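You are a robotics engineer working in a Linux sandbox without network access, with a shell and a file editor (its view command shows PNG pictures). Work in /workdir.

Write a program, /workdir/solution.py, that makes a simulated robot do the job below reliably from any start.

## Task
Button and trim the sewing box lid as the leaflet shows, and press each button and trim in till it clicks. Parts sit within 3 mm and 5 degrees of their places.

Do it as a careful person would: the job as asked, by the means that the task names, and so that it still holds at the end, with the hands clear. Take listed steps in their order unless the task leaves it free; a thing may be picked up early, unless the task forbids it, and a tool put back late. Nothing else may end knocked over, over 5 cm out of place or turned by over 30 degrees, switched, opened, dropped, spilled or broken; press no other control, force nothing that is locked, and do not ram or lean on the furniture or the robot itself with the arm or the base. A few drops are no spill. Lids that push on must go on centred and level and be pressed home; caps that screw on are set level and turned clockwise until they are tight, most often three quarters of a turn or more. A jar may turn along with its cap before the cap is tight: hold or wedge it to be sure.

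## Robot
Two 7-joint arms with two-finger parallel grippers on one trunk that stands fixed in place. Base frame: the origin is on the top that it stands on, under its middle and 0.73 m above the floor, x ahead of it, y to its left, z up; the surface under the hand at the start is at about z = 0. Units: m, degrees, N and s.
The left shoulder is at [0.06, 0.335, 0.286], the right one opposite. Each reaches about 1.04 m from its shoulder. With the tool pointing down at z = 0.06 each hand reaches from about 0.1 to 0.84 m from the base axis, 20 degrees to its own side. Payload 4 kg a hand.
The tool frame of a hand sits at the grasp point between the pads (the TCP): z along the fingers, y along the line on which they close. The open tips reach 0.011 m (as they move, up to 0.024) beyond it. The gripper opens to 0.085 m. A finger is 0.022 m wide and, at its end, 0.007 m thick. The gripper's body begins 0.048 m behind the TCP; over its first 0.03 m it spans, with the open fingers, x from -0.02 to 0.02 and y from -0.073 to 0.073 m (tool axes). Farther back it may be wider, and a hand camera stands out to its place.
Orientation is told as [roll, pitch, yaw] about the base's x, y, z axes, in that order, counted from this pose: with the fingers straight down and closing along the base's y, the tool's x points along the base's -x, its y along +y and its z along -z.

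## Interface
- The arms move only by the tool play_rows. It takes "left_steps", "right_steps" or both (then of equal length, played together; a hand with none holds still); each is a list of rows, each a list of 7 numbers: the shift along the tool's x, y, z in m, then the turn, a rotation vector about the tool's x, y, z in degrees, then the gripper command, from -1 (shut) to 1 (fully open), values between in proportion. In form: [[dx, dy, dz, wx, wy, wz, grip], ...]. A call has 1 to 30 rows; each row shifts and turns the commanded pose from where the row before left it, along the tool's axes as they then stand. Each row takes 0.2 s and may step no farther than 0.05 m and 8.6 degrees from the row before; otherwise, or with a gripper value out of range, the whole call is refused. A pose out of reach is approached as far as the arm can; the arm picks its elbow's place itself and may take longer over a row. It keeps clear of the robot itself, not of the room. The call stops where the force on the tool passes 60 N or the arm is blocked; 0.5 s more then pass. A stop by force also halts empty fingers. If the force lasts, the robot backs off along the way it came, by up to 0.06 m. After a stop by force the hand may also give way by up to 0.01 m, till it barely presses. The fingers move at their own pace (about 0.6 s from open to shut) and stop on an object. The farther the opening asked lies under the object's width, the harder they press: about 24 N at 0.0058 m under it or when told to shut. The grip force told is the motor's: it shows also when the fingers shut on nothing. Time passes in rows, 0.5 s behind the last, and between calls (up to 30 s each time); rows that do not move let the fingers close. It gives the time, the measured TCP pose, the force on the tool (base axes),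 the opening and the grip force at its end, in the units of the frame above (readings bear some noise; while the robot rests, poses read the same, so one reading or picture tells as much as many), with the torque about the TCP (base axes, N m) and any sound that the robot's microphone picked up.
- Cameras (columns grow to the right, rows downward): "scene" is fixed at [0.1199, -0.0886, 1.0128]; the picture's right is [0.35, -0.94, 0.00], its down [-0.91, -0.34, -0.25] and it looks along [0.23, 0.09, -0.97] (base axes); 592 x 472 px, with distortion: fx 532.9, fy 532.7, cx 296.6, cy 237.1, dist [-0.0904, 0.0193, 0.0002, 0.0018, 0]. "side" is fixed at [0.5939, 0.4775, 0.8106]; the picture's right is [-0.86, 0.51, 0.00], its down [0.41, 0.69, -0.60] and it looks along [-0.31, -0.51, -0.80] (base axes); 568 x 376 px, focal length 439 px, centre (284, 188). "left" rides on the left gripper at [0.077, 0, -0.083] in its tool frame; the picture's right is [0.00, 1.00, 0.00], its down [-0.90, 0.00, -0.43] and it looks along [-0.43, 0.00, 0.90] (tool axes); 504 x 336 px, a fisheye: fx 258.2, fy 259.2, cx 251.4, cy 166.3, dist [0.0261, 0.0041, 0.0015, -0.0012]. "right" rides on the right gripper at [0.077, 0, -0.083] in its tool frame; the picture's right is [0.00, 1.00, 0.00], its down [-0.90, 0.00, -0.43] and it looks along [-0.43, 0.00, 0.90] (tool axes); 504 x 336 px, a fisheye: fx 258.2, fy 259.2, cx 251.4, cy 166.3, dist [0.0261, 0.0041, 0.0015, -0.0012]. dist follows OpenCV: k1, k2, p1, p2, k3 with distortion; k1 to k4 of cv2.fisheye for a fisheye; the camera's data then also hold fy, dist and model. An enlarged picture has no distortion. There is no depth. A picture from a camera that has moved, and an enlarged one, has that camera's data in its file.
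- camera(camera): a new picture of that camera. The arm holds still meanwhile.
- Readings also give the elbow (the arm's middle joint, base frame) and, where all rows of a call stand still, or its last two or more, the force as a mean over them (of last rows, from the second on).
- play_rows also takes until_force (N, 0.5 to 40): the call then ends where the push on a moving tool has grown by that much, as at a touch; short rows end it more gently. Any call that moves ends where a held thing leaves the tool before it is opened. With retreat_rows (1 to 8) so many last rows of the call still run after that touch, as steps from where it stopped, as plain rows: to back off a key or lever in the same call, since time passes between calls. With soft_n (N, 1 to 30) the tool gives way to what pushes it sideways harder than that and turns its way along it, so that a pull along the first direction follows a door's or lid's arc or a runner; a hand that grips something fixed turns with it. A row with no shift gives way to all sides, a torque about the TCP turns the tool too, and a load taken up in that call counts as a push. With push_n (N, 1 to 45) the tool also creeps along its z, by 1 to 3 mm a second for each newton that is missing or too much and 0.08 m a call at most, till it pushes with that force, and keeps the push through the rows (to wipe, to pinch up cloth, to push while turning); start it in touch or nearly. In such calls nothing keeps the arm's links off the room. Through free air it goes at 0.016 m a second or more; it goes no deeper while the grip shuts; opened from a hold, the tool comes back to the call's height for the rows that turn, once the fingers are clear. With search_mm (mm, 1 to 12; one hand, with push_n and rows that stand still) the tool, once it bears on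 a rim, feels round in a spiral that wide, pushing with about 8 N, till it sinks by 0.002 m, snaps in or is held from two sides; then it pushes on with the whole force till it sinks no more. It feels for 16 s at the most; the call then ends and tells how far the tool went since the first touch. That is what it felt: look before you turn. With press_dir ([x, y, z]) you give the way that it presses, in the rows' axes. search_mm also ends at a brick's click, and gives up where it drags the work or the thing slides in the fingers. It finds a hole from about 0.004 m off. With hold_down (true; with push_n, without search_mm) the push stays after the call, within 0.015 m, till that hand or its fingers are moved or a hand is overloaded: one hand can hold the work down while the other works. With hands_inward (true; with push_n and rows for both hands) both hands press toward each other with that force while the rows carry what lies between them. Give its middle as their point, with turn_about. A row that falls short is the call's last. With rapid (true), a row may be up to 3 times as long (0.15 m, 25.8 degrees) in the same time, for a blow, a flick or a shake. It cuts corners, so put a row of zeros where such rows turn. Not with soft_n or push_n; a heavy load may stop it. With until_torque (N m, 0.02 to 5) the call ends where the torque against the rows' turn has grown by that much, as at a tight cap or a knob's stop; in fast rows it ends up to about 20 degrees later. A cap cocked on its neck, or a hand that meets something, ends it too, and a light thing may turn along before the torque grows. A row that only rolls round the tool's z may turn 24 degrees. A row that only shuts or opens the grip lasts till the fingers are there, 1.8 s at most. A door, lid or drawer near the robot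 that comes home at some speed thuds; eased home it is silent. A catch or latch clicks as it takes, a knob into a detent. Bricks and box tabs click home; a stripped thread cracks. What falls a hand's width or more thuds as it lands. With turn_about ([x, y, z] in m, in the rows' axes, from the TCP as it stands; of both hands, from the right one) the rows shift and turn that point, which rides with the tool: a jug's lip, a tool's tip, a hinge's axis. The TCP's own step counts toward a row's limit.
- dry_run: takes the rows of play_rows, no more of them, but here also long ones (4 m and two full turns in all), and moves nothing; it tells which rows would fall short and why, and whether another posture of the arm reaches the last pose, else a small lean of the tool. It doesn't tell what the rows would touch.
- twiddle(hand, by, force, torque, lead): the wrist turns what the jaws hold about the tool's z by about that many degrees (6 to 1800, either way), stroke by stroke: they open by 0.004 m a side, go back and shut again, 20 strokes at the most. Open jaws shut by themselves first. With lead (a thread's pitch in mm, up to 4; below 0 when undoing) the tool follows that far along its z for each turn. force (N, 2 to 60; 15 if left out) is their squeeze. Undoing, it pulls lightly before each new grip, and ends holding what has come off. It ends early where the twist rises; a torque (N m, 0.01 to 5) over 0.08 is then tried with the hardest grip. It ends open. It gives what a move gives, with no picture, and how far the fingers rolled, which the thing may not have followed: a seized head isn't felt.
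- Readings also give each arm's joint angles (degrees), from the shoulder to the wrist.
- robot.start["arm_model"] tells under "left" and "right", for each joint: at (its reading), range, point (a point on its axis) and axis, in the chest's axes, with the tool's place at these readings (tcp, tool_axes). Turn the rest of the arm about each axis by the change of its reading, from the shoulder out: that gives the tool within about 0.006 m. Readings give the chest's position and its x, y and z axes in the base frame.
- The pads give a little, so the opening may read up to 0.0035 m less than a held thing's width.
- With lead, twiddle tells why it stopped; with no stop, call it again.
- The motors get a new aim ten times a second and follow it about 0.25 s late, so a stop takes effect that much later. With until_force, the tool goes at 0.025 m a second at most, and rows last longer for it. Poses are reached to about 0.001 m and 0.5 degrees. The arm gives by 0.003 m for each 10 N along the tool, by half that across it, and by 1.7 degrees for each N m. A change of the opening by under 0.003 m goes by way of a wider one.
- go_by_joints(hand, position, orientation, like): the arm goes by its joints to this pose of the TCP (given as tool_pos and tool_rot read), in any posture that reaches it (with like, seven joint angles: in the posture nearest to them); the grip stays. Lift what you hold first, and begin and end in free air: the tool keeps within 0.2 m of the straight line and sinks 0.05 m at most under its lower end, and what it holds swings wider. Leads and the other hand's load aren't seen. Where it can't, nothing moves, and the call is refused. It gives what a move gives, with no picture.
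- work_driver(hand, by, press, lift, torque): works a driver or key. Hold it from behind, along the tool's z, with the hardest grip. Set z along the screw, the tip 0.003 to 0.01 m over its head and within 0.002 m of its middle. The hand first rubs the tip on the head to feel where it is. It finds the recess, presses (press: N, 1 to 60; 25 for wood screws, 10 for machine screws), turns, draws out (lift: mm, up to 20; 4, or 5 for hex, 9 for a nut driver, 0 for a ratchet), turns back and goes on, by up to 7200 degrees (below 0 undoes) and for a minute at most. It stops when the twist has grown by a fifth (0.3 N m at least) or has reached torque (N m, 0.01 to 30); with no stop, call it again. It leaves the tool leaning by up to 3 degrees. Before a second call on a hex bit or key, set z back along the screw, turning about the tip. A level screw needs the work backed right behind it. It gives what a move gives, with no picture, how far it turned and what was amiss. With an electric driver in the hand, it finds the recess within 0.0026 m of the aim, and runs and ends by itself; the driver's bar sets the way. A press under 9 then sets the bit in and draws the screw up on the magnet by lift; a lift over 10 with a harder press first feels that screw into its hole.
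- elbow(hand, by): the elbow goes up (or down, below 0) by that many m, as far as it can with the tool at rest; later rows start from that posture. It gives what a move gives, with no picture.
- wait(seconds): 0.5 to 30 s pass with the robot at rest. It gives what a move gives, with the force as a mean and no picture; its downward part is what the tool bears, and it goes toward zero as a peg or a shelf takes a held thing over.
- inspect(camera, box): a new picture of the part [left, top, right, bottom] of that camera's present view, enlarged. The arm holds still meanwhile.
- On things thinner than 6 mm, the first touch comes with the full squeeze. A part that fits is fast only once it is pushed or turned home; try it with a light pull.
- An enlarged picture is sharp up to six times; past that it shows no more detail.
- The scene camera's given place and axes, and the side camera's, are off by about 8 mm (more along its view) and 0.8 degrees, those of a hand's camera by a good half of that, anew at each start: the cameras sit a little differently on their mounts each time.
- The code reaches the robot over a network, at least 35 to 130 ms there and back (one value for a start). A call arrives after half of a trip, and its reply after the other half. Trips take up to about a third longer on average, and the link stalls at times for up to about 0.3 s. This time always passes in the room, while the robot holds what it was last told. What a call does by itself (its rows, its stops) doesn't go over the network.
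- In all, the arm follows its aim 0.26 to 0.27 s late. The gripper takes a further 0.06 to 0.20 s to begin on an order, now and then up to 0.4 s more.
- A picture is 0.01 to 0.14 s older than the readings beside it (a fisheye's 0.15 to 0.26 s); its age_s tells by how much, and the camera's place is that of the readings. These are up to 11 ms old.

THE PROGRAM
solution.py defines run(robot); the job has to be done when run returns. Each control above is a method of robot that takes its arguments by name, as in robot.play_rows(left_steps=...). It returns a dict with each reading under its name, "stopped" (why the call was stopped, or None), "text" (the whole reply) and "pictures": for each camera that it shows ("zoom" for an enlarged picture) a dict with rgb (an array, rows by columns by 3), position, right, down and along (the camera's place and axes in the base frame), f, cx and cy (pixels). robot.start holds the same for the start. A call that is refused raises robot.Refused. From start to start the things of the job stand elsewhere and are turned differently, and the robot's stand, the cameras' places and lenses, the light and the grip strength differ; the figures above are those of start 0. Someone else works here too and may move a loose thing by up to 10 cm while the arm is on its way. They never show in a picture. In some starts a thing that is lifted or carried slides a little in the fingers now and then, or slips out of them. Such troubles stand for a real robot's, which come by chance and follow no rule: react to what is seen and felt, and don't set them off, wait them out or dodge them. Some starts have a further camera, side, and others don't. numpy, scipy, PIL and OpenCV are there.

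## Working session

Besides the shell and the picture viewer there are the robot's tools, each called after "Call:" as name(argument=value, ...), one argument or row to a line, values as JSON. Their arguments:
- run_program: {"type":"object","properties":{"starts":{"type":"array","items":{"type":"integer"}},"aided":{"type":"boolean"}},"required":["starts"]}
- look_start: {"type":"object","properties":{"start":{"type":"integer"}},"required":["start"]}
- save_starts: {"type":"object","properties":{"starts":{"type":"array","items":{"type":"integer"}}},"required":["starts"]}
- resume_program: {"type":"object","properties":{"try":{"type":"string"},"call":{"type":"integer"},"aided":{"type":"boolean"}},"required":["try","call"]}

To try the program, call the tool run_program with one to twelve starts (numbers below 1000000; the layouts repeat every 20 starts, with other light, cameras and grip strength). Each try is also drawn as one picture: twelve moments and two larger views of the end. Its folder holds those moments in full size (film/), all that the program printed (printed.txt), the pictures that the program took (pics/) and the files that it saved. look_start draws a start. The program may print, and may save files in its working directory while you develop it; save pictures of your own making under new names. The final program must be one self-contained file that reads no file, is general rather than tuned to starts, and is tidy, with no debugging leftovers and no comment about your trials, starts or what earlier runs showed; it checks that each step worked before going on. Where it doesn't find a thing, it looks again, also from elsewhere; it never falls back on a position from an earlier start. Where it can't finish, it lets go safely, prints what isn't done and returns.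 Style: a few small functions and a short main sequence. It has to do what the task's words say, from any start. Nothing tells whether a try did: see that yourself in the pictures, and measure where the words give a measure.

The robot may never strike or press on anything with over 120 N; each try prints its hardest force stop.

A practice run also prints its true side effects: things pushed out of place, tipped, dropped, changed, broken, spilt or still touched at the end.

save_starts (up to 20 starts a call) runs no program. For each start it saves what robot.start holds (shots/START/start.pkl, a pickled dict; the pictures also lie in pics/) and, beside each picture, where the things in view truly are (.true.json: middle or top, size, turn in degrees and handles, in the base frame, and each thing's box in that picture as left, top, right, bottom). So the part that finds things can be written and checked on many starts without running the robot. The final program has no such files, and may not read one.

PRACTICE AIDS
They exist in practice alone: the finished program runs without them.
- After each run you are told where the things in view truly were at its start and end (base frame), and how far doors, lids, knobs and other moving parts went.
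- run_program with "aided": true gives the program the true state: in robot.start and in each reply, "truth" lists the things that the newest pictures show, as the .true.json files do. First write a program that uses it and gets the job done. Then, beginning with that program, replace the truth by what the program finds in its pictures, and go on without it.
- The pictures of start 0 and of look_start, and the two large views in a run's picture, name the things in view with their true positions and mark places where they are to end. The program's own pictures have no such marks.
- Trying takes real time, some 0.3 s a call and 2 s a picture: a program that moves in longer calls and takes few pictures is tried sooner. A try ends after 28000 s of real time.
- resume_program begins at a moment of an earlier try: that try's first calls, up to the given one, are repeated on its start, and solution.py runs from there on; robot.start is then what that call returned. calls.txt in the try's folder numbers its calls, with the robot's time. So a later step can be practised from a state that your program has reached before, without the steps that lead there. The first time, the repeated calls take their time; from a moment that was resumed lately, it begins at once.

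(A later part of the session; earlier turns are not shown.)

Call:
run_program(
  starts=[80,81,83,85,87,88,93,96],
  aided=true,
)

```text
start 80: the program ran to its end; ended at 1602 s after 947 calls; force stops 0; side effects: lid button4 on the floor; picture: runs/019_start80/film.png
truly, at the start (base frame, m): tufted sewing box lid middle [0.335, -0.07, 0.019], turned 87.0 degrees; cream covered button middle [0.176, 0.203, 0.014], turned -100.0 degrees; yellow covered button middle [0.18, -0.1, 0.014], turned -174.0 degrees; cream covered button middle [0.439, 0.271, 0.014], turned -32.0 degrees; cream covered button middle [0.202, 0.174, 0.014], turned 15.0 degrees; yellow covered button middle [0.593, 0.163, 0.014], turned -102.0 degrees; cream covered button middle [0.499, 0.159, 0.014], turned -20.0 degrees; yellow covered button middle [0.483, 0.046, 0.014], turned 143.0 degrees; yellow covered button middle [0.383, 0.161, 0.02], turned -90.0 degrees; long nailhead trim middle [0.483, -0.121, 0.01], turned -89.0 degrees; long nailhead trim middle [0.378, -0.334, 0.017], turned 4.0 degrees; short nailhead trim middle [0.375, -0.294, 0.017], turned -86.0 degrees; short nailhead trim middle [0.451, -0.382, 0.014], turned 95.0 degrees; tufted lid leaflet middle [0.625, -0.09, 0.133], turned -90.0 degrees; trim rest middle [0.376, -0.314, 0.008], turned -86.0 degrees; button block middle [0.356, 0.135, 0.01], turned -90.0 degrees
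truly, at the end (base frame, m): tufted sewing box lid middle [0.335, -0.07, 0.019], turned 87.0 degrees; cream covered button middle [0.176, 0.203, 0.014], turned -100.0 degrees; yellow covered button middle [0.293, -0.068, 0.028], turned 178.0 degrees; cream covered button middle [0.439, 0.271, 0.014], turned -32.0 degrees; cream covered button middle [0.202, 0.174, 0.014], turned 15.0 degrees; yellow covered button middle [0.715, -0.616, -0.719], turned 20.0 degrees; cream covered button middle [0.499, 0.159, 0.014], turned -20.0 degrees; yellow covered button middle [0.334, -0.105, 0.028], turned 145.0 degrees; yellow covered button middle [0.337, -0.035, 0.028], turned -93.0 degrees; long nailhead trim middle [0.483, -0.121, 0.01], turned -89.0 degrees; long nailhead trim middle [0.378, -0.334, 0.017], turned 4.0 degrees; short nailhead trim middle [0.375, -0.294, 0.017], turned -86.0 degrees; short nailhead trim middle [0.451, -0.382, 0.014], turned 95.0 degrees; blue remnant middle [0.31, -0.51, 0.013], its own corners [[0.208, -0.428, 0.005], [0.234, -0.59, 0.001], [0.364, -0.6, 0.001], [0.371, -0.431, 0.001]], 38% lying open; side stretcher middle [0.331, 0.565, 0.012], turned -90.0 degrees; short footstool rail middle [0.406, 0.58, 0.01], turned -90.0 degrees
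Looking again: the yellow button slipped out of the fingers.
Looking again: the yellow button slipped out of the fingers.
Looking again: the yellow button slipped out of the fingers.
Looking again: what lies there is no loose yellow button.
Looking again: the yellow button slipped out of the fingers.
Looking again: what lies there is no loose yellow button.
Looking again: the yellow button slipped out of the fingers.
Looking again: the yellow button slipped out of the fingers.
Looking again: the yellow button slipped out of the fingers.
Looking again: the yellow button slipped out of the fingers.
Looking again: the yellow button slipped out of the fingers.
Looking again: what lies there is no loose yellow button.
Looking again: what lies there is no loose yellow button.
Looking again: what lies there is no loose yellow button.
Looking again: what lies there is no loose yellow button.
Looking again: what lies there is no loose yellow button.
Looking again: what lies there is no loose yellow button.
Looking again: what lies there is no loose yellow button.
Looking again: what lies there is no loose yellow button.
Looking again: what lies there is no loose yellow button.
Looking again: what lies there is no loose yellow button.
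Looking again: what lies there is no loose yellow button.
Looking again: what lies there is no loose yellow button.
Looking again: what lies there is no loose yellow button.
Looking again: what lies there is no loose yellow button.
Stopped: no further yellow button could be fitted.
Not done: yellow button, cream button, cream button, cream button, cream button, long trim, long trim, short trim, short trim.

start 81: the program ran to its end; ended at 1962 s after 1140 calls; force stops 0; side effects: none; picture: runs/019_start81/film.png
truly, at the start (base frame, m): tufted sewing box lid middle [0.356, -0.175, 0.019], turned -90.0 degrees; cream covered button middle [0.124, -0.096, 0.014], turned -58.0 degrees; yellow covered button middle [0.204, -0.174, 0.014], turned -21.0 degrees; cream covered button middle [0.223, 0.017, 0.014], turned 87.0 degrees; cream covered button middle [0.503, -0.201, 0.014], turned 11.0 degrees; yellow covered button middle [0.516, 0.052, 0.014], turned -71.0 degrees; cream covered button middle [0.143, -0.188, 0.014], turned -105.0 degrees; yellow covered button middle [0.5, 0.002, 0.014], turned -14.0 degrees; yellow covered button middle [0.436, 0.127, 0.014], turned 163.0 degrees; long nailhead trim middle [0.347, -0.345, 0.017], turned 4.0 degrees; long nailhead trim middle [0.353, -0.425, 0.017], turned 4.0 degrees; short nailhead trim middle [0.35, -0.385, 0.017], turned -86.0 degrees; short nailhead trim middle [0.406, -0.51, 0.01], turned 81.0 degrees; tufted lid leaflet middle [0.63, -0.194, 0.133], turned -90.0 degrees; blue remnant middle [0.31, -0.61, 0.013], its own corners [[0.208, -0.528, 0.005], [0.234, -0.69, 0.001], [0.364, -0.7, 0.001], [0.371, -0.531, 0.001]], 38% lying open; trim rest middle [0.351,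 -0.405, 0.008], turned -86.0 degrees
truly, at the end (base frame, m): tufted sewing box lid middle [0.356, -0.175, 0.019], turned -90.0 degrees; cream covered button middle [0.398, -0.245, 0.028], turned 15.0 degrees; yellow covered button middle [0.356, -0.21, 0.028], turned -24.0 degrees; cream covered button middle [0.285, -0.029, 0.011], turned -105.0 degrees; cream covered button middle [0.314, -0.105, 0.028], turned 128.0 degrees; yellow covered button middle [0.398, -0.175, 0.028], turned -70.0 degrees; cream covered button middle [0.314, -0.245, 0.028], turned -105.0 degrees; yellow covered button middle [0.356, -0.14, 0.028], turned -32.0 degrees; yellow covered button middle [0.314, -0.175, 0.028], turned 166.0 degrees; long nailhead trim middle [0.347, -0.345, 0.017], turned 4.0 degrees; long nailhead trim middle [0.353, -0.425, 0.017], turned 4.0 degrees; short nailhead trim middle [0.35, -0.385, 0.017], turned -86.0 degrees; short nailhead trim middle [0.406, -0.51, 0.01], turned 81.0 degrees; brass toe cup middle [0.331, 0.579, 0.009], turned -90.0 degrees; blue remnant middle [0.31, -0.61, 0.013], its own corners [[0.208, -0.528, 0.005], [0.234, -0.69, 0.001], [0.364, -0.7, 0.001], [0.371, -0.531, 0.001]], 38% lying open; side stretcher middle [0.331, 0.465, 0.012], turned -90.0 degrees
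Looking again: the yellow button slipped out of the fingers.
Looking again: the cream button slipped out of the fingers.
Looking again: the cream button cannot be reached.
Looking again: what lies there is no loose cream button.
Looking again: the cream button slipped out of the fingers.
Looking again: the cream button slipped out of the fingers.
Looking again: the cream button cannot be reached.
Looking again: what lies there is no loose cream button.
Looking again: the cream button cannot be reached.
Looking again: what lies there is no loose cream button.
Looking again: the cream button cannot be reached.
Looking again: what lies there is no loose cream button.
Looking again: the cream button cannot be reached.
Looking again: what lies there is no loose cream button.
Looking again: the cream button cannot be reached.
Looking again: what lies there is no loose cream button.
Looking again: the cream button cannot be reached.
Looking again: what lies there is no loose cream button.
Looking again: the cream button cannot be reached.
Looking again: what lies there is no loose cream button.
Looking again: the cream button cannot be reached.
Looking again: the cream button cannot be reached.
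Looking again: the cream button cannot be reached.
Looking again: the cream button cannot be reached.
Looking again: the cream button cannot be reached.
Looking again: the cream button cannot be reached.
Stopped: no further cream button could be fitted.
Not done: cream button, long trim, long trim, short trim, short trim.

start 83: the program ran to its end; ended at 1042 s after 551 calls; force stops 0; side effects: none; picture: runs/019_start83/film.png
truly, at the start (base frame, m): tufted sewing box lid middle [0.348, -0.174, 0.019], turned -86.0 degrees; cream covered button middle [0.123, -0.169, 0.014], turned -119.0 degrees; yellow covered button middle [0.204, -0.122, 0.014], turned 47.0 degrees; cream covered button middle [0.303, 0.105, 0.014], turned 154.0 degrees; cream covered button middle [0.551, 0.043, 0.014], turned 78.0 degrees; yellow covered button middle [0.453, 0.097, 0.014], turned -106.0 degrees; cream covered button middle [0.178, -0.019, 0.014], turned 88.0 degrees; yellow covered button middle [0.481, -0.066, 0.014], turned 63.0 degrees; yellow covered button middle [0.502, 0.045, 0.014], turned 16.0 degrees; long nailhead trim middle [0.366, -0.345, 0.017], turned 0.0 degrees; long nailhead trim middle [0.366, -0.425, 0.017], turned 0.0 degrees; short nailhead trim middle [0.366, -0.385, 0.017], turned -90.0 degrees; short nailhead trim middle [0.436, -0.471, 0.014], turned 91.0 degrees; red remnant middle [0.506, -0.609, 0.013], its own corners [[0.442, -0.546, 0.001], [0.416, -0.666, 0.003], [0.566, -0.694, 0.001], [0.598, -0.536, 0.009]], 39% lying open; tufted lid leaflet middle [0.614, -0.218, 0.133], turned -90.0 degrees; blue remnant middle [0.31, -0.61, 0.013], its own corners [[0.208, -0.528, 0.005], [0.234, -0.691, 0.001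], [0.364, -0.701, 0.001], [0.371, -0.531, 0.001]], 38% lying open
truly, at the end (base frame, m): tufted sewing box lid middle [0.348, -0.174, 0.019], turned -86.0 degrees; cream covered button middle [0.395, -0.241, 0.028], turned -116.0 degrees; yellow covered button middle [0.35, -0.209, 0.028], turned 48.0 degrees; cream covered button middle [0.301, -0.107, 0.028], turned 154.0 degrees; cream covered button middle [0.385, -0.101, 0.028], turned 82.0 degrees; yellow covered button middle [0.306, -0.177, 0.028], turned -101.0 degrees; cream covered button middle [0.311, -0.247, 0.028], turned 94.0 degrees; yellow covered button middle [0.346, -0.139, 0.028], turned 68.0 degrees; yellow covered button middle [0.39, -0.171, 0.028], turned 76.0 degrees; long nailhead trim middle [0.265, -0.18, 0.027], turned 94.0 degrees; long nailhead trim middle [0.431, -0.169, 0.027], turned 94.0 degrees; short nailhead trim middle [0.34, -0.056, 0.027], turned -87.0 degrees; short nailhead trim middle [0.356, -0.292, 0.027], turned -86.0 degrees; brass toe cup middle [0.331, 0.579, 0.009], turned -90.0 degrees; blue remnant middle [0.31, -0.61, 0.013], its own corners [[0.208, -0.528, 0.005], [0.234, -0.691, 0.001], [0.364, -0.701, 0.001], [0.371, -0.531, 0.001]], 38% lying open; brass toe cup middle [0.331, 0.636, 0.009], turned -90.0 degrees
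All buttons and trims are pressed home.

start 85: the program ran to its end; ended at 1548 s after 1005 calls; force stops 0; side effects: lid button7 on the floor; picture: runs/019_start85/film.png
truly, at the start (base frame, m): tufted sewing box lid middle [0.356, -0.175, 0.019], turned -90.0 degrees; cream covered button middle [0.478, -0.016, 0.014], turned 103.0 degrees; yellow covered button middle [0.433, -0.022, 0.011], turned 174.0 degrees; cream covered button middle [0.194, -0.051, 0.014], turned 65.0 degrees; cream covered button middle [0.385, -0.008, 0.019], turned 141.0 degrees; yellow covered button middle [0.204, -0.161, 0.014], turned 0.0 degrees; cream covered button middle [0.506, 0.052, 0.014], turned -30.0 degrees; yellow covered button middle [0.109, -0.05, 0.014], turned 45.0 degrees; yellow covered button middle [0.182, -0.202, 0.014], turned 119.0 degrees; long nailhead trim middle [0.36, -0.345, 0.017], turned 0.0 degrees; long nailhead trim middle [0.36, -0.425, 0.017], turned 0.0 degrees; short nailhead trim middle [0.36, -0.385, 0.017], turned -90.0 degrees; short nailhead trim middle [0.36, -0.465, 0.017], turned -90.0 degrees; tufted lid leaflet middle [0.626, -0.224, 0.133], turned -89.0 degrees; red remnant middle [0.506, -0.609, 0.013], its own corners [[0.442, -0.546, 0.001], [0.416, -0.666, 0.003], [0.566, -0.694, 0.001], [0.598, -0.536, 0.009]], 39% lying open; blue remnant middle [0.31, -0.61, 0.013], its own corners [[0.208, -0.528, 0.005], [0.234, -0.691, 0.001], [0.364, -0.701, 0.001], [0.371, -0.531, 0.001]], 38% lying open
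truly, at the end (base frame, m): tufted sewing box lid middle [0.356, -0.175, 0.019], turned -90.0 degrees; cream covered button middle [0.478, -0.016, 0.014], turned 103.0 degrees; yellow covered button middle [0.356, -0.14, 0.028], turned -135.0 degrees; cream covered button middle [0.172, -0.082, 0.014], turned -137.0 degrees; cream covered button middle [0.385, -0.008, 0.019], turned 141.0 degrees; yellow covered button middle [0.356, -0.21, 0.028], turned 1.0 degrees; cream covered button middle [0.506, 0.052, 0.014], turned -30.0 degrees; yellow covered button middle [0.314, -0.175, 0.028], turned 44.0 degrees; yellow covered button middle [-0.231, -0.455, -0.716], turned 161.0 degrees; long nailhead trim middle [0.36, -0.345, 0.017], turned 0.0 degrees; long nailhead trim middle [0.36, -0.425, 0.017], turned 0.0 degrees; short nailhead trim middle [0.36, -0.385, 0.017], turned -90.0 degrees; short nailhead trim middle [0.36, -0.465, 0.017], turned -90.0 degrees; brass toe cup middle [0.331, 0.579, 0.009], turned -90.0 degrees; blue remnant middle [0.31, -0.61, 0.013], its own corners [[0.208, -0.528, 0.005], [0.234, -0.691, 0.001], [0.364, -0.701, 0.001], [0.371, -0.531, 0.001]], 38% lying open; side stretcher middle [0.331, 0.465, 0.012], turned -90.0 degrees
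Looking again: the fingers did not get the yellow button.
Looking again: the yellow button slipped out of the fingers.
Looking again: the yellow button slipped out of the fingers.
Looking again: the yellow button slipped out of the fingers.
Looking again: what lies there is no loose yellow button.
Looking again: what lies there is no loose yellow button.
Looking again: what lies there is no loose yellow button.
Looking again: what lies there is no loose yellow button.
Looking again: what lies there is no loose yellow button.
Looking again: what lies there is no loose yellow button.
Looking again: what lies there is no loose yellow button.
Looking again: what lies there is no loose yellow button.
Looking again: what lies there is no loose yellow button.
Looking again: what lies there is no loose yellow button.
Looking again: there is no yellow button at that place.
Looking again: there is no yellow button at that place.
Looking again: what lies there is no loose yellow button.
Looking again: what lies there is no loose yellow button.
Looking again: what lies there is no loose yellow button.
Looking again: what lies there is no loose yellow button.
Looking again: what lies there is no loose yellow button.
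Looking again: what lies there is no loose yellow button.
Looking again: what lies there is no loose yellow button.
Looking again: what lies there is no loose yellow button.
Looking again: what lies there is no loose yellow button.
Stopped: no further yellow button could be fitted.
Not done: yellow button, cream button, cream button, cream button, cream button, long trim, long trim, short trim, short trim.

start 87: the program ran to its end; ended at 1843 s after 1056 calls; force stops 0; side effects: none; picture: runs/019_start87/film.png
truly, at the start (base frame, m): tufted sewing box lid middle [0.356, -0.075, 0.019], turned -90.0 degrees; cream covered button middle [0.21, 0.087, 0.014], turned 72.0 degrees; yellow covered button middle [0.373, 0.192, 0.014], turned -51.0 degrees; cream covered button middle [0.162, -0.017, 0.014], turned -112.0 degrees; cream covered button middle [0.484, 0.085, 0.014], turned -176.0 degrees; yellow covered button middle [0.492, -0.161, 0.014], turned -106.0 degrees; cream covered button middle [0.076, 0.049, 0.014], turned 27.0 degrees; yellow covered button middle [0.506, 0.216, 0.014], turned -89.0 degrees; yellow covered button middle [0.273, 0.2, 0.014], turned -32.0 degrees; long nailhead trim middle [0.382, -0.249, 0.017], turned 2.0 degrees; long nailhead trim middle [0.384, -0.329, 0.017], turned 2.0 degrees; short nailhead trim middle [0.383, -0.289, 0.017], turned -88.0 degrees; short nailhead trim middle [0.385, -0.369, 0.017], turned -88.0 degrees; button block middle [0.356, 0.135, 0.01], turned -90.0 degrees; tufted lid leaflet middle [0.625, -0.09, 0.133], turned -90.0 degrees; trim rest middle [0.384, -0.309, 0.008], turned -88.0 degrees
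truly, at the end (base frame, m): tufted sewing box lid middle [0.356, -0.075, 0.019], turned -90.0 degrees; cream covered button middle [0.314, -0.005, 0.028], turned 70.0 degrees; yellow covered button middle [0.398, -0.075, 0.028], turned 45.0 degrees; cream covered button middle [0.314, -0.145, 0.028], turned -108.0 degrees; cream covered button middle [0.398, -0.145, 0.028], turned 178.0 degrees; yellow covered button middle [0.356, -0.04, 0.028], turned -105.0 degrees; cream covered button middle [0.398, -0.005, 0.028], turned 14.0 degrees; yellow covered button middle [0.356, -0.11, 0.028], turned -88.0 degrees; yellow covered button middle [0.314, -0.075, 0.028], turned -34.0 degrees; long nailhead trim middle [0.273, -0.075, 0.027], turned 90.0 degrees; long nailhead trim middle [0.439, -0.075, 0.027], turned 90.0 degrees; short nailhead trim middle [0.357, -0.218, 0.007], turned -102.0 degrees; short nailhead trim middle [0.356, 0.043, 0.027], turned -90.0 degrees; blue remnant middle [0.31, -0.51, 0.013], its own corners [[0.208, -0.428, 0.005], [0.234, -0.59, 0.001], [0.364, -0.6, 0.001], [0.371, -0.431, 0.001]], 38% lying open; side stretcher middle [0.331, 0.565, 0.012], turned -90.0 degrees; short footstool rail middle [0.406, 0.58, 0.01], turned -90.0 degrees
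Looking again: the fingers met something on their way to the cream button.
Looking again: the cream button slipped out of the fingers.
Looking again: the long trim slipped out of the fingers.
Looking again: the short trim slipped out of the fingers.
Looking again: the short trim cannot be reached.
Looking again: the short trim cannot be reached.
Looking again: the fingers met something on their way to the short trim.
Looking again: the short trim cannot be reached.
Looking again: the fingers met something on their way to the short trim.
Looking again: the short trim cannot be reached.
Looking again: the short trim cannot be reached.
Looking again: the short trim cannot be reached.
Looking again: the short trim cannot be reached.
Looking again: the short trim cannot be reached.
Looking again: the short trim cannot be reached.
Looking again: the short trim cannot be reached.
Looking again: the short trim cannot be reached.
Looking again: the short trim cannot be reached.
Looking again: the short trim cannot be reached.
Looking again: the short trim cannot be reached.
Looking again: the short trim cannot be reached.
Looking again: the short trim cannot be reached.
Looking again: the short trim cannot be reached.
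Looking again: the short trim cannot be reached.
Looking again: the short trim cannot be reached.
Looking again: the short trim cannot be reached.
Looking again: the short trim cannot be reached.
Looking again: the short trim cannot be reached.
Stopped: no further short trim could be fitted.
Not done: short trim.

start 88: the program ran to its end; ended at 1126 s after 618 calls; force stops 0; side effects: none; picture: runs/019_start88/film.png
truly, at the start (base frame, m): tufted sewing box lid middle [0.356, -0.125, 0.019], turned -90.0 degrees; cream covered button middle [0.229, 0.067, 0.014], turned 139.0 degrees; yellow covered button middle [0.485, 0.184, 0.014], turned 75.0 degrees; cream covered button middle [0.222, -0.083, 0.014], turned -128.0 degrees; cream covered button middle [0.312, 0.029, 0.014], turned -174.0 degrees; yellow covered button middle [0.153, 0.04, 0.014], turned -40.0 degrees; cream covered button middle [0.346, 0.183, 0.014], turned -73.0 degrees; yellow covered button middle [0.49, -0.008, 0.014], turned 126.0 degrees; yellow covered button middle [0.435, 0.2, 0.014], turned 166.0 degrees; long nailhead trim middle [0.49, -0.17, 0.01], turned 97.0 degrees; long nailhead trim middle [0.358, -0.378, 0.017], turned -1.0 degrees; short nailhead trim middle [0.359, -0.338, 0.017], turned -91.0 degrees; short nailhead trim middle [0.358, -0.418, 0.017], turned -91.0 degrees; tufted lid leaflet middle [0.625, -0.14, 0.133], turned -90.0 degrees; trim rest middle [0.359, -0.358, 0.008], turned -91.0 degrees; button block middle [0.367, 0.096, 0.01], turned -88.0 degrees
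truly, at the end (base frame, m): tufted sewing box lid middle [0.356, -0.125, 0.019], turned -90.0 degrees; cream covered button middle [0.229, 0.067, 0.014], turned 139.0 degrees; yellow covered button middle [0.356, -0.16, 0.028], turned 74.0 degrees; cream covered button middle [0.222, -0.083, 0.014], turned -128.0 degrees; cream covered button middle [0.312, 0.029, 0.014], turned -174.0 degrees; yellow covered button middle [0.356, -0.09, 0.028], turned -46.0 degrees; cream covered button middle [0.346, 0.183, 0.014], turned -73.0 degrees; yellow covered button middle [0.467, -0.033, 0.01], turned 136.0 degrees; yellow covered button middle [0.314, -0.125, 0.028], turned 166.0 degrees; long nailhead trim middle [0.49, -0.17, 0.01], turned 97.0 degrees; long nailhead trim middle [0.358, -0.378, 0.017], turned -1.0 degrees; short nailhead trim middle [0.359, -0.338, 0.017], turned -91.0 degrees; short nailhead trim middle [0.358, -0.418, 0.017], turned -91.0 degrees; blue remnant middle [0.31, -0.56, 0.013], its own corners [[0.208, -0.478, 0.005], [0.234, -0.64, 0.001], [0.364, -0.65, 0.001], [0.371, -0.481, 0.001]], 38% lying open; side stretcher middle [0.331, 0.515, 0.012], turned -90.0 degrees; brass toe cup middle [0.331, 0.629, 0.009], turned -90.0 degrees
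Looking again: the yellow button slipped out of the fingers.
Looking again: the yellow button cannot be reached.
Looking again: no hand gets a view of that place.
Looking again: the yellow button cannot be reached.
Looking again: the yellow button cannot be reached.
Looking again: the yellow button cannot be reached.
Looking again: the yellow button cannot be reached.
Looking again: the yellow button cannot be reached.
Looking again: the yellow button cannot be reached.
Looking again: the yellow button cannot be reached.
Looking again: the yellow button cannot be reached.
Looking again: the yellow button cannot be reached.
Looking again: the yellow button cannot be reached.
Looking again: the yellow button cannot be reached.
Looking again: the yellow button cannot be reached.
Looking again: the yellow button cannot be reached.
Looking again: the yellow button cannot be reached.
Looking again: the yellow button cannot be reached.
Looking again: the yellow button cannot be reached.
Looking again: the yellow button cannot be reached.
Looking again: the yellow button cannot be reached.
Looking again: the yellow button cannot be reached.
Looking again: the yellow button cannot be reached.
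Looking again: the yellow button cannot be reached.
Looking again: the yellow button cannot be reached.
Stopped: no further yellow button could be fitted.
Not done: yellow button, cream button, cream button, cream button, cream button, long trim, long trim, short trim, short trim.

start 93: the program ran to its end; ended at 1271 s after 700 calls; force stops 0; side effects: none; picture: runs/019_start93/film.png
truly, at the start (base frame, m): tufted sewing box lid middle [0.355, -0.074, 0.019], turned -89.0 degrees; cream covered button middle [0.484, -0.154, 0.014], turned 42.0 degrees; yellow covered button middle [0.124, 0.059, 0.014], turned -72.0 degrees; cream covered button middle [0.138, 0.005, 0.014], turned -150.0 degrees; cream covered button middle [0.491, -0.011, 0.014], turned -103.0 degrees; yellow covered button middle [0.215, -0.059, 0.014], turned -155.0 degrees; cream covered button middle [0.441, 0.223, 0.014], turned -45.0 degrees; yellow covered button middle [0.185, 0.147, 0.014], turned -124.0 degrees; yellow covered button middle [0.386, 0.261, 0.013], turned 29.0 degrees; long nailhead trim middle [0.379, -0.249, 0.017], turned 1.0 degrees; long nailhead trim middle [0.38, -0.329, 0.017], turned 1.0 degrees; short nailhead trim middle [0.38, -0.289, 0.017], turned -89.0 degrees; short nailhead trim middle [0.381, -0.369, 0.017], turned -89.0 degrees; button block middle [0.356, 0.135, 0.01], turned -90.0 degrees; tufted lid leaflet middle [0.627, -0.093, 0.133], turned -89.0 degrees; trim rest middle [0.38, -0.309, 0.008], turned -89.0 degrees
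truly, at the end (base frame, m): tufted sewing box lid middle [0.355, -0.074, 0.019], turned -89.0 degrees; cream covered button middle [0.398, -0.144, 0.028], turned 134.0 degrees; yellow covered button middle [0.397, -0.074, 0.028], turned -70.0 degrees; cream covered button middle [0.314, -0.145, 0.028], turned 121.0 degrees; cream covered button middle [0.396, -0.004, 0.028], turned -106.0 degrees; yellow covered button middle [0.313, -0.075, 0.028], turned -157.0 degrees; cream covered button middle [0.312, -0.005, 0.028], turned -74.0 degrees; yellow covered button middle [0.355, -0.039, 0.028], turned 46.0 degrees; yellow covered button middle [0.355, -0.109, 0.028], turned 65.0 degrees; long nailhead trim middle [0.438, -0.074, 0.027], turned 90.0 degrees; long nailhead trim middle [0.272, -0.075, 0.027], turned 91.0 degrees; short nailhead trim middle [0.356, -0.192, 0.027], turned -89.0 degrees; short nailhead trim middle [0.354, 0.044, 0.027], turned -90.0 degrees; blue remnant middle [0.31, -0.51, 0.013], its own corners [[0.208, -0.428, 0.005], [0.234, -0.59, 0.001], [0.364, -0.6, 0.001], [0.371, -0.431, 0.001]], 38% lying open; side stretcher middle [0.331, 0.565, 0.012], turned -90.0 degrees; short footstool rail middle [0.406, 0.58, 0.01], turned -90.0 degrees
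Looking again: the yellow button slipped out of the fingers.
Looking again: the cream button slipped out of the fingers.
Looking again: the cream button slipped out of the fingers.
All buttons and trims are pressed home.

start 96: the program ran to its end; ended at 1223 s after 649 calls; force stops 0; side effects: none; picture: runs/019_start96/film.png
truly, at the start (base frame, m): tufted sewing box lid middle [0.35, -0.058, 0.019], turned -91.0 degrees; cream covered button middle [0.505, 0.16, 0.014], turned 137.0 degrees; yellow covered button middle [0.162, 0.156, 0.014], turned 102.0 degrees; cream covered button middle [0.363, 0.202, 0.014], turned -98.0 degrees; cream covered button middle [0.495, 0.09, 0.014], turned -86.0 degrees; yellow covered button middle [0.505, 0.289, 0.014], turned -20.0 degrees; cream covered button middle [0.156, -0.049, 0.014], turned -48.0 degrees; yellow covered button middle [0.209, 0.076, 0.014], turned 102.0 degrees; yellow covered button middle [0.424, 0.216, 0.014], turned -88.0 degrees; long nailhead trim middle [0.376, -0.238, 0.017], turned 7.0 degrees; long nailhead trim middle [0.386, -0.317, 0.017], turned 7.0 degrees; short nailhead trim middle [0.381, -0.277, 0.017], turned -83.0 degrees; short nailhead trim middle [0.419, -0.409, 0.01], turned -99.0 degrees; trim rest middle [0.384, -0.297, 0.008], turned -83.0 degrees; red remnant middle [0.506, -0.509, 0.013], its own corners [[0.443, -0.448, 0.001], [0.416, -0.566, 0.003], [0.566, -0.594, 0.001], [0.598, -0.436, 0.009]], 39% lying open; button block middle [0.356, 0.135, 0.01], turned -90.0 degrees
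truly, at the end (base frame, m): tufted sewing box lid middle [0.35, -0.058, 0.019], turned -91.0 degrees; cream covered button middle [0.505, 0.16, 0.014], turned 137.0 degrees; yellow covered button middle [0.35, -0.023, 0.028], turned 102.0 degrees; cream covered button middle [0.363, 0.202, 0.014], turned -98.0 degrees; cream covered button middle [0.495, 0.09, 0.014], turned -86.0 degrees; yellow covered button middle [0.505, 0.289, 0.014], turned -20.0 degrees; cream covered button middle [0.156, -0.049, 0.014], turned -48.0 degrees; yellow covered button middle [0.308, -0.057, 0.028], turned -39.0 degrees; yellow covered button middle [0.393, 0.078, 0.02], turned 143.0 degrees; long nailhead trim middle [0.376, -0.238, 0.017], turned 7.0 degrees; long nailhead trim middle [0.386, -0.317, 0.017], turned 7.0 degrees; short nailhead trim middle [0.381, -0.277, 0.017], turned -83.0 degrees; short nailhead trim middle [0.419, -0.409, 0.01], turned -99.0 degrees; blue remnant middle [0.31, -0.51, 0.013], its own corners [[0.208, -0.428, 0.005], [0.234, -0.591, 0.001], [0.364, -0.601, 0.001], [0.371, -0.431, 0.001]], 38% lying open; side stretcher middle [0.331, 0.565, 0.012], turned -90.0 degrees; short footstool rail middle [0.406, 0.58, 0.01], turned -90.0 degrees
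Looking again: the yellow button slipped out of the fingers.
Looking again: the yellow button slipped out of the fingers.
Looking again: the fingers met something on their way to the yellow button.
Looking again: the fingers met something on their way to the yellow button.
Looking again: the fingers met something on their way to the yellow button.
Looking again: the fingers met something on their way to the yellow button.
Looking again: the fingers met something on their way to the yellow button.
Looking again: the fingers met something on their way to the yellow button.
Looking again: the fingers met something on their way to the yellow button.
Looking again: the fingers met something on their way to the yellow button.
Looking again: the fingers met something on their way to the yellow button.
Looking again: the fingers met something on their way to the yellow button.
Looking again: the fingers met something on their way to the yellow button.
Looking again: the fingers met something on their way to the yellow button.
Looking again: the fingers met something on their way to the yellow button.
Looking again: the fingers met something on their way to the yellow button.
Looking again: the fingers met something on their way to the yellow button.
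Looking again: the fingers met something on their way to the yellow button.
Looking again: the fingers met something on their way to the yellow button.
Looking again: the fingers met something on their way to the yellow button.
Looking again: the fingers met something on their way to the yellow button.
Looking again: the fingers met something on their way to the yellow button.
Looking again: the fingers met something on their way to the yellow button.
Looking again: the fingers met something on their way to the yellow button.
Looking again: the fingers met something on their way to the yellow button.
Stopped: no further yellow button could be fitted.
Not done: yellow button, yellow button, cream button, cream button, cream button, cream button, long trim, long trim, short trim, short trim.
```

```bash
cd /workdir && ls && wc -l src/*.py
```

```text
__pycache__
dev
pics
runs
shots
solution.py
src
start0
  131 src/a_geometry.py
   69 src/b_parts.py
  112 src/c_picture.py
   62 src/d_lid.py
  144 src/e_find.py
  213 src/f_arm.py
  207 src/g_bench.py
  303 src/h_handle.py
   52 src/m_main.py
 1293 total
```

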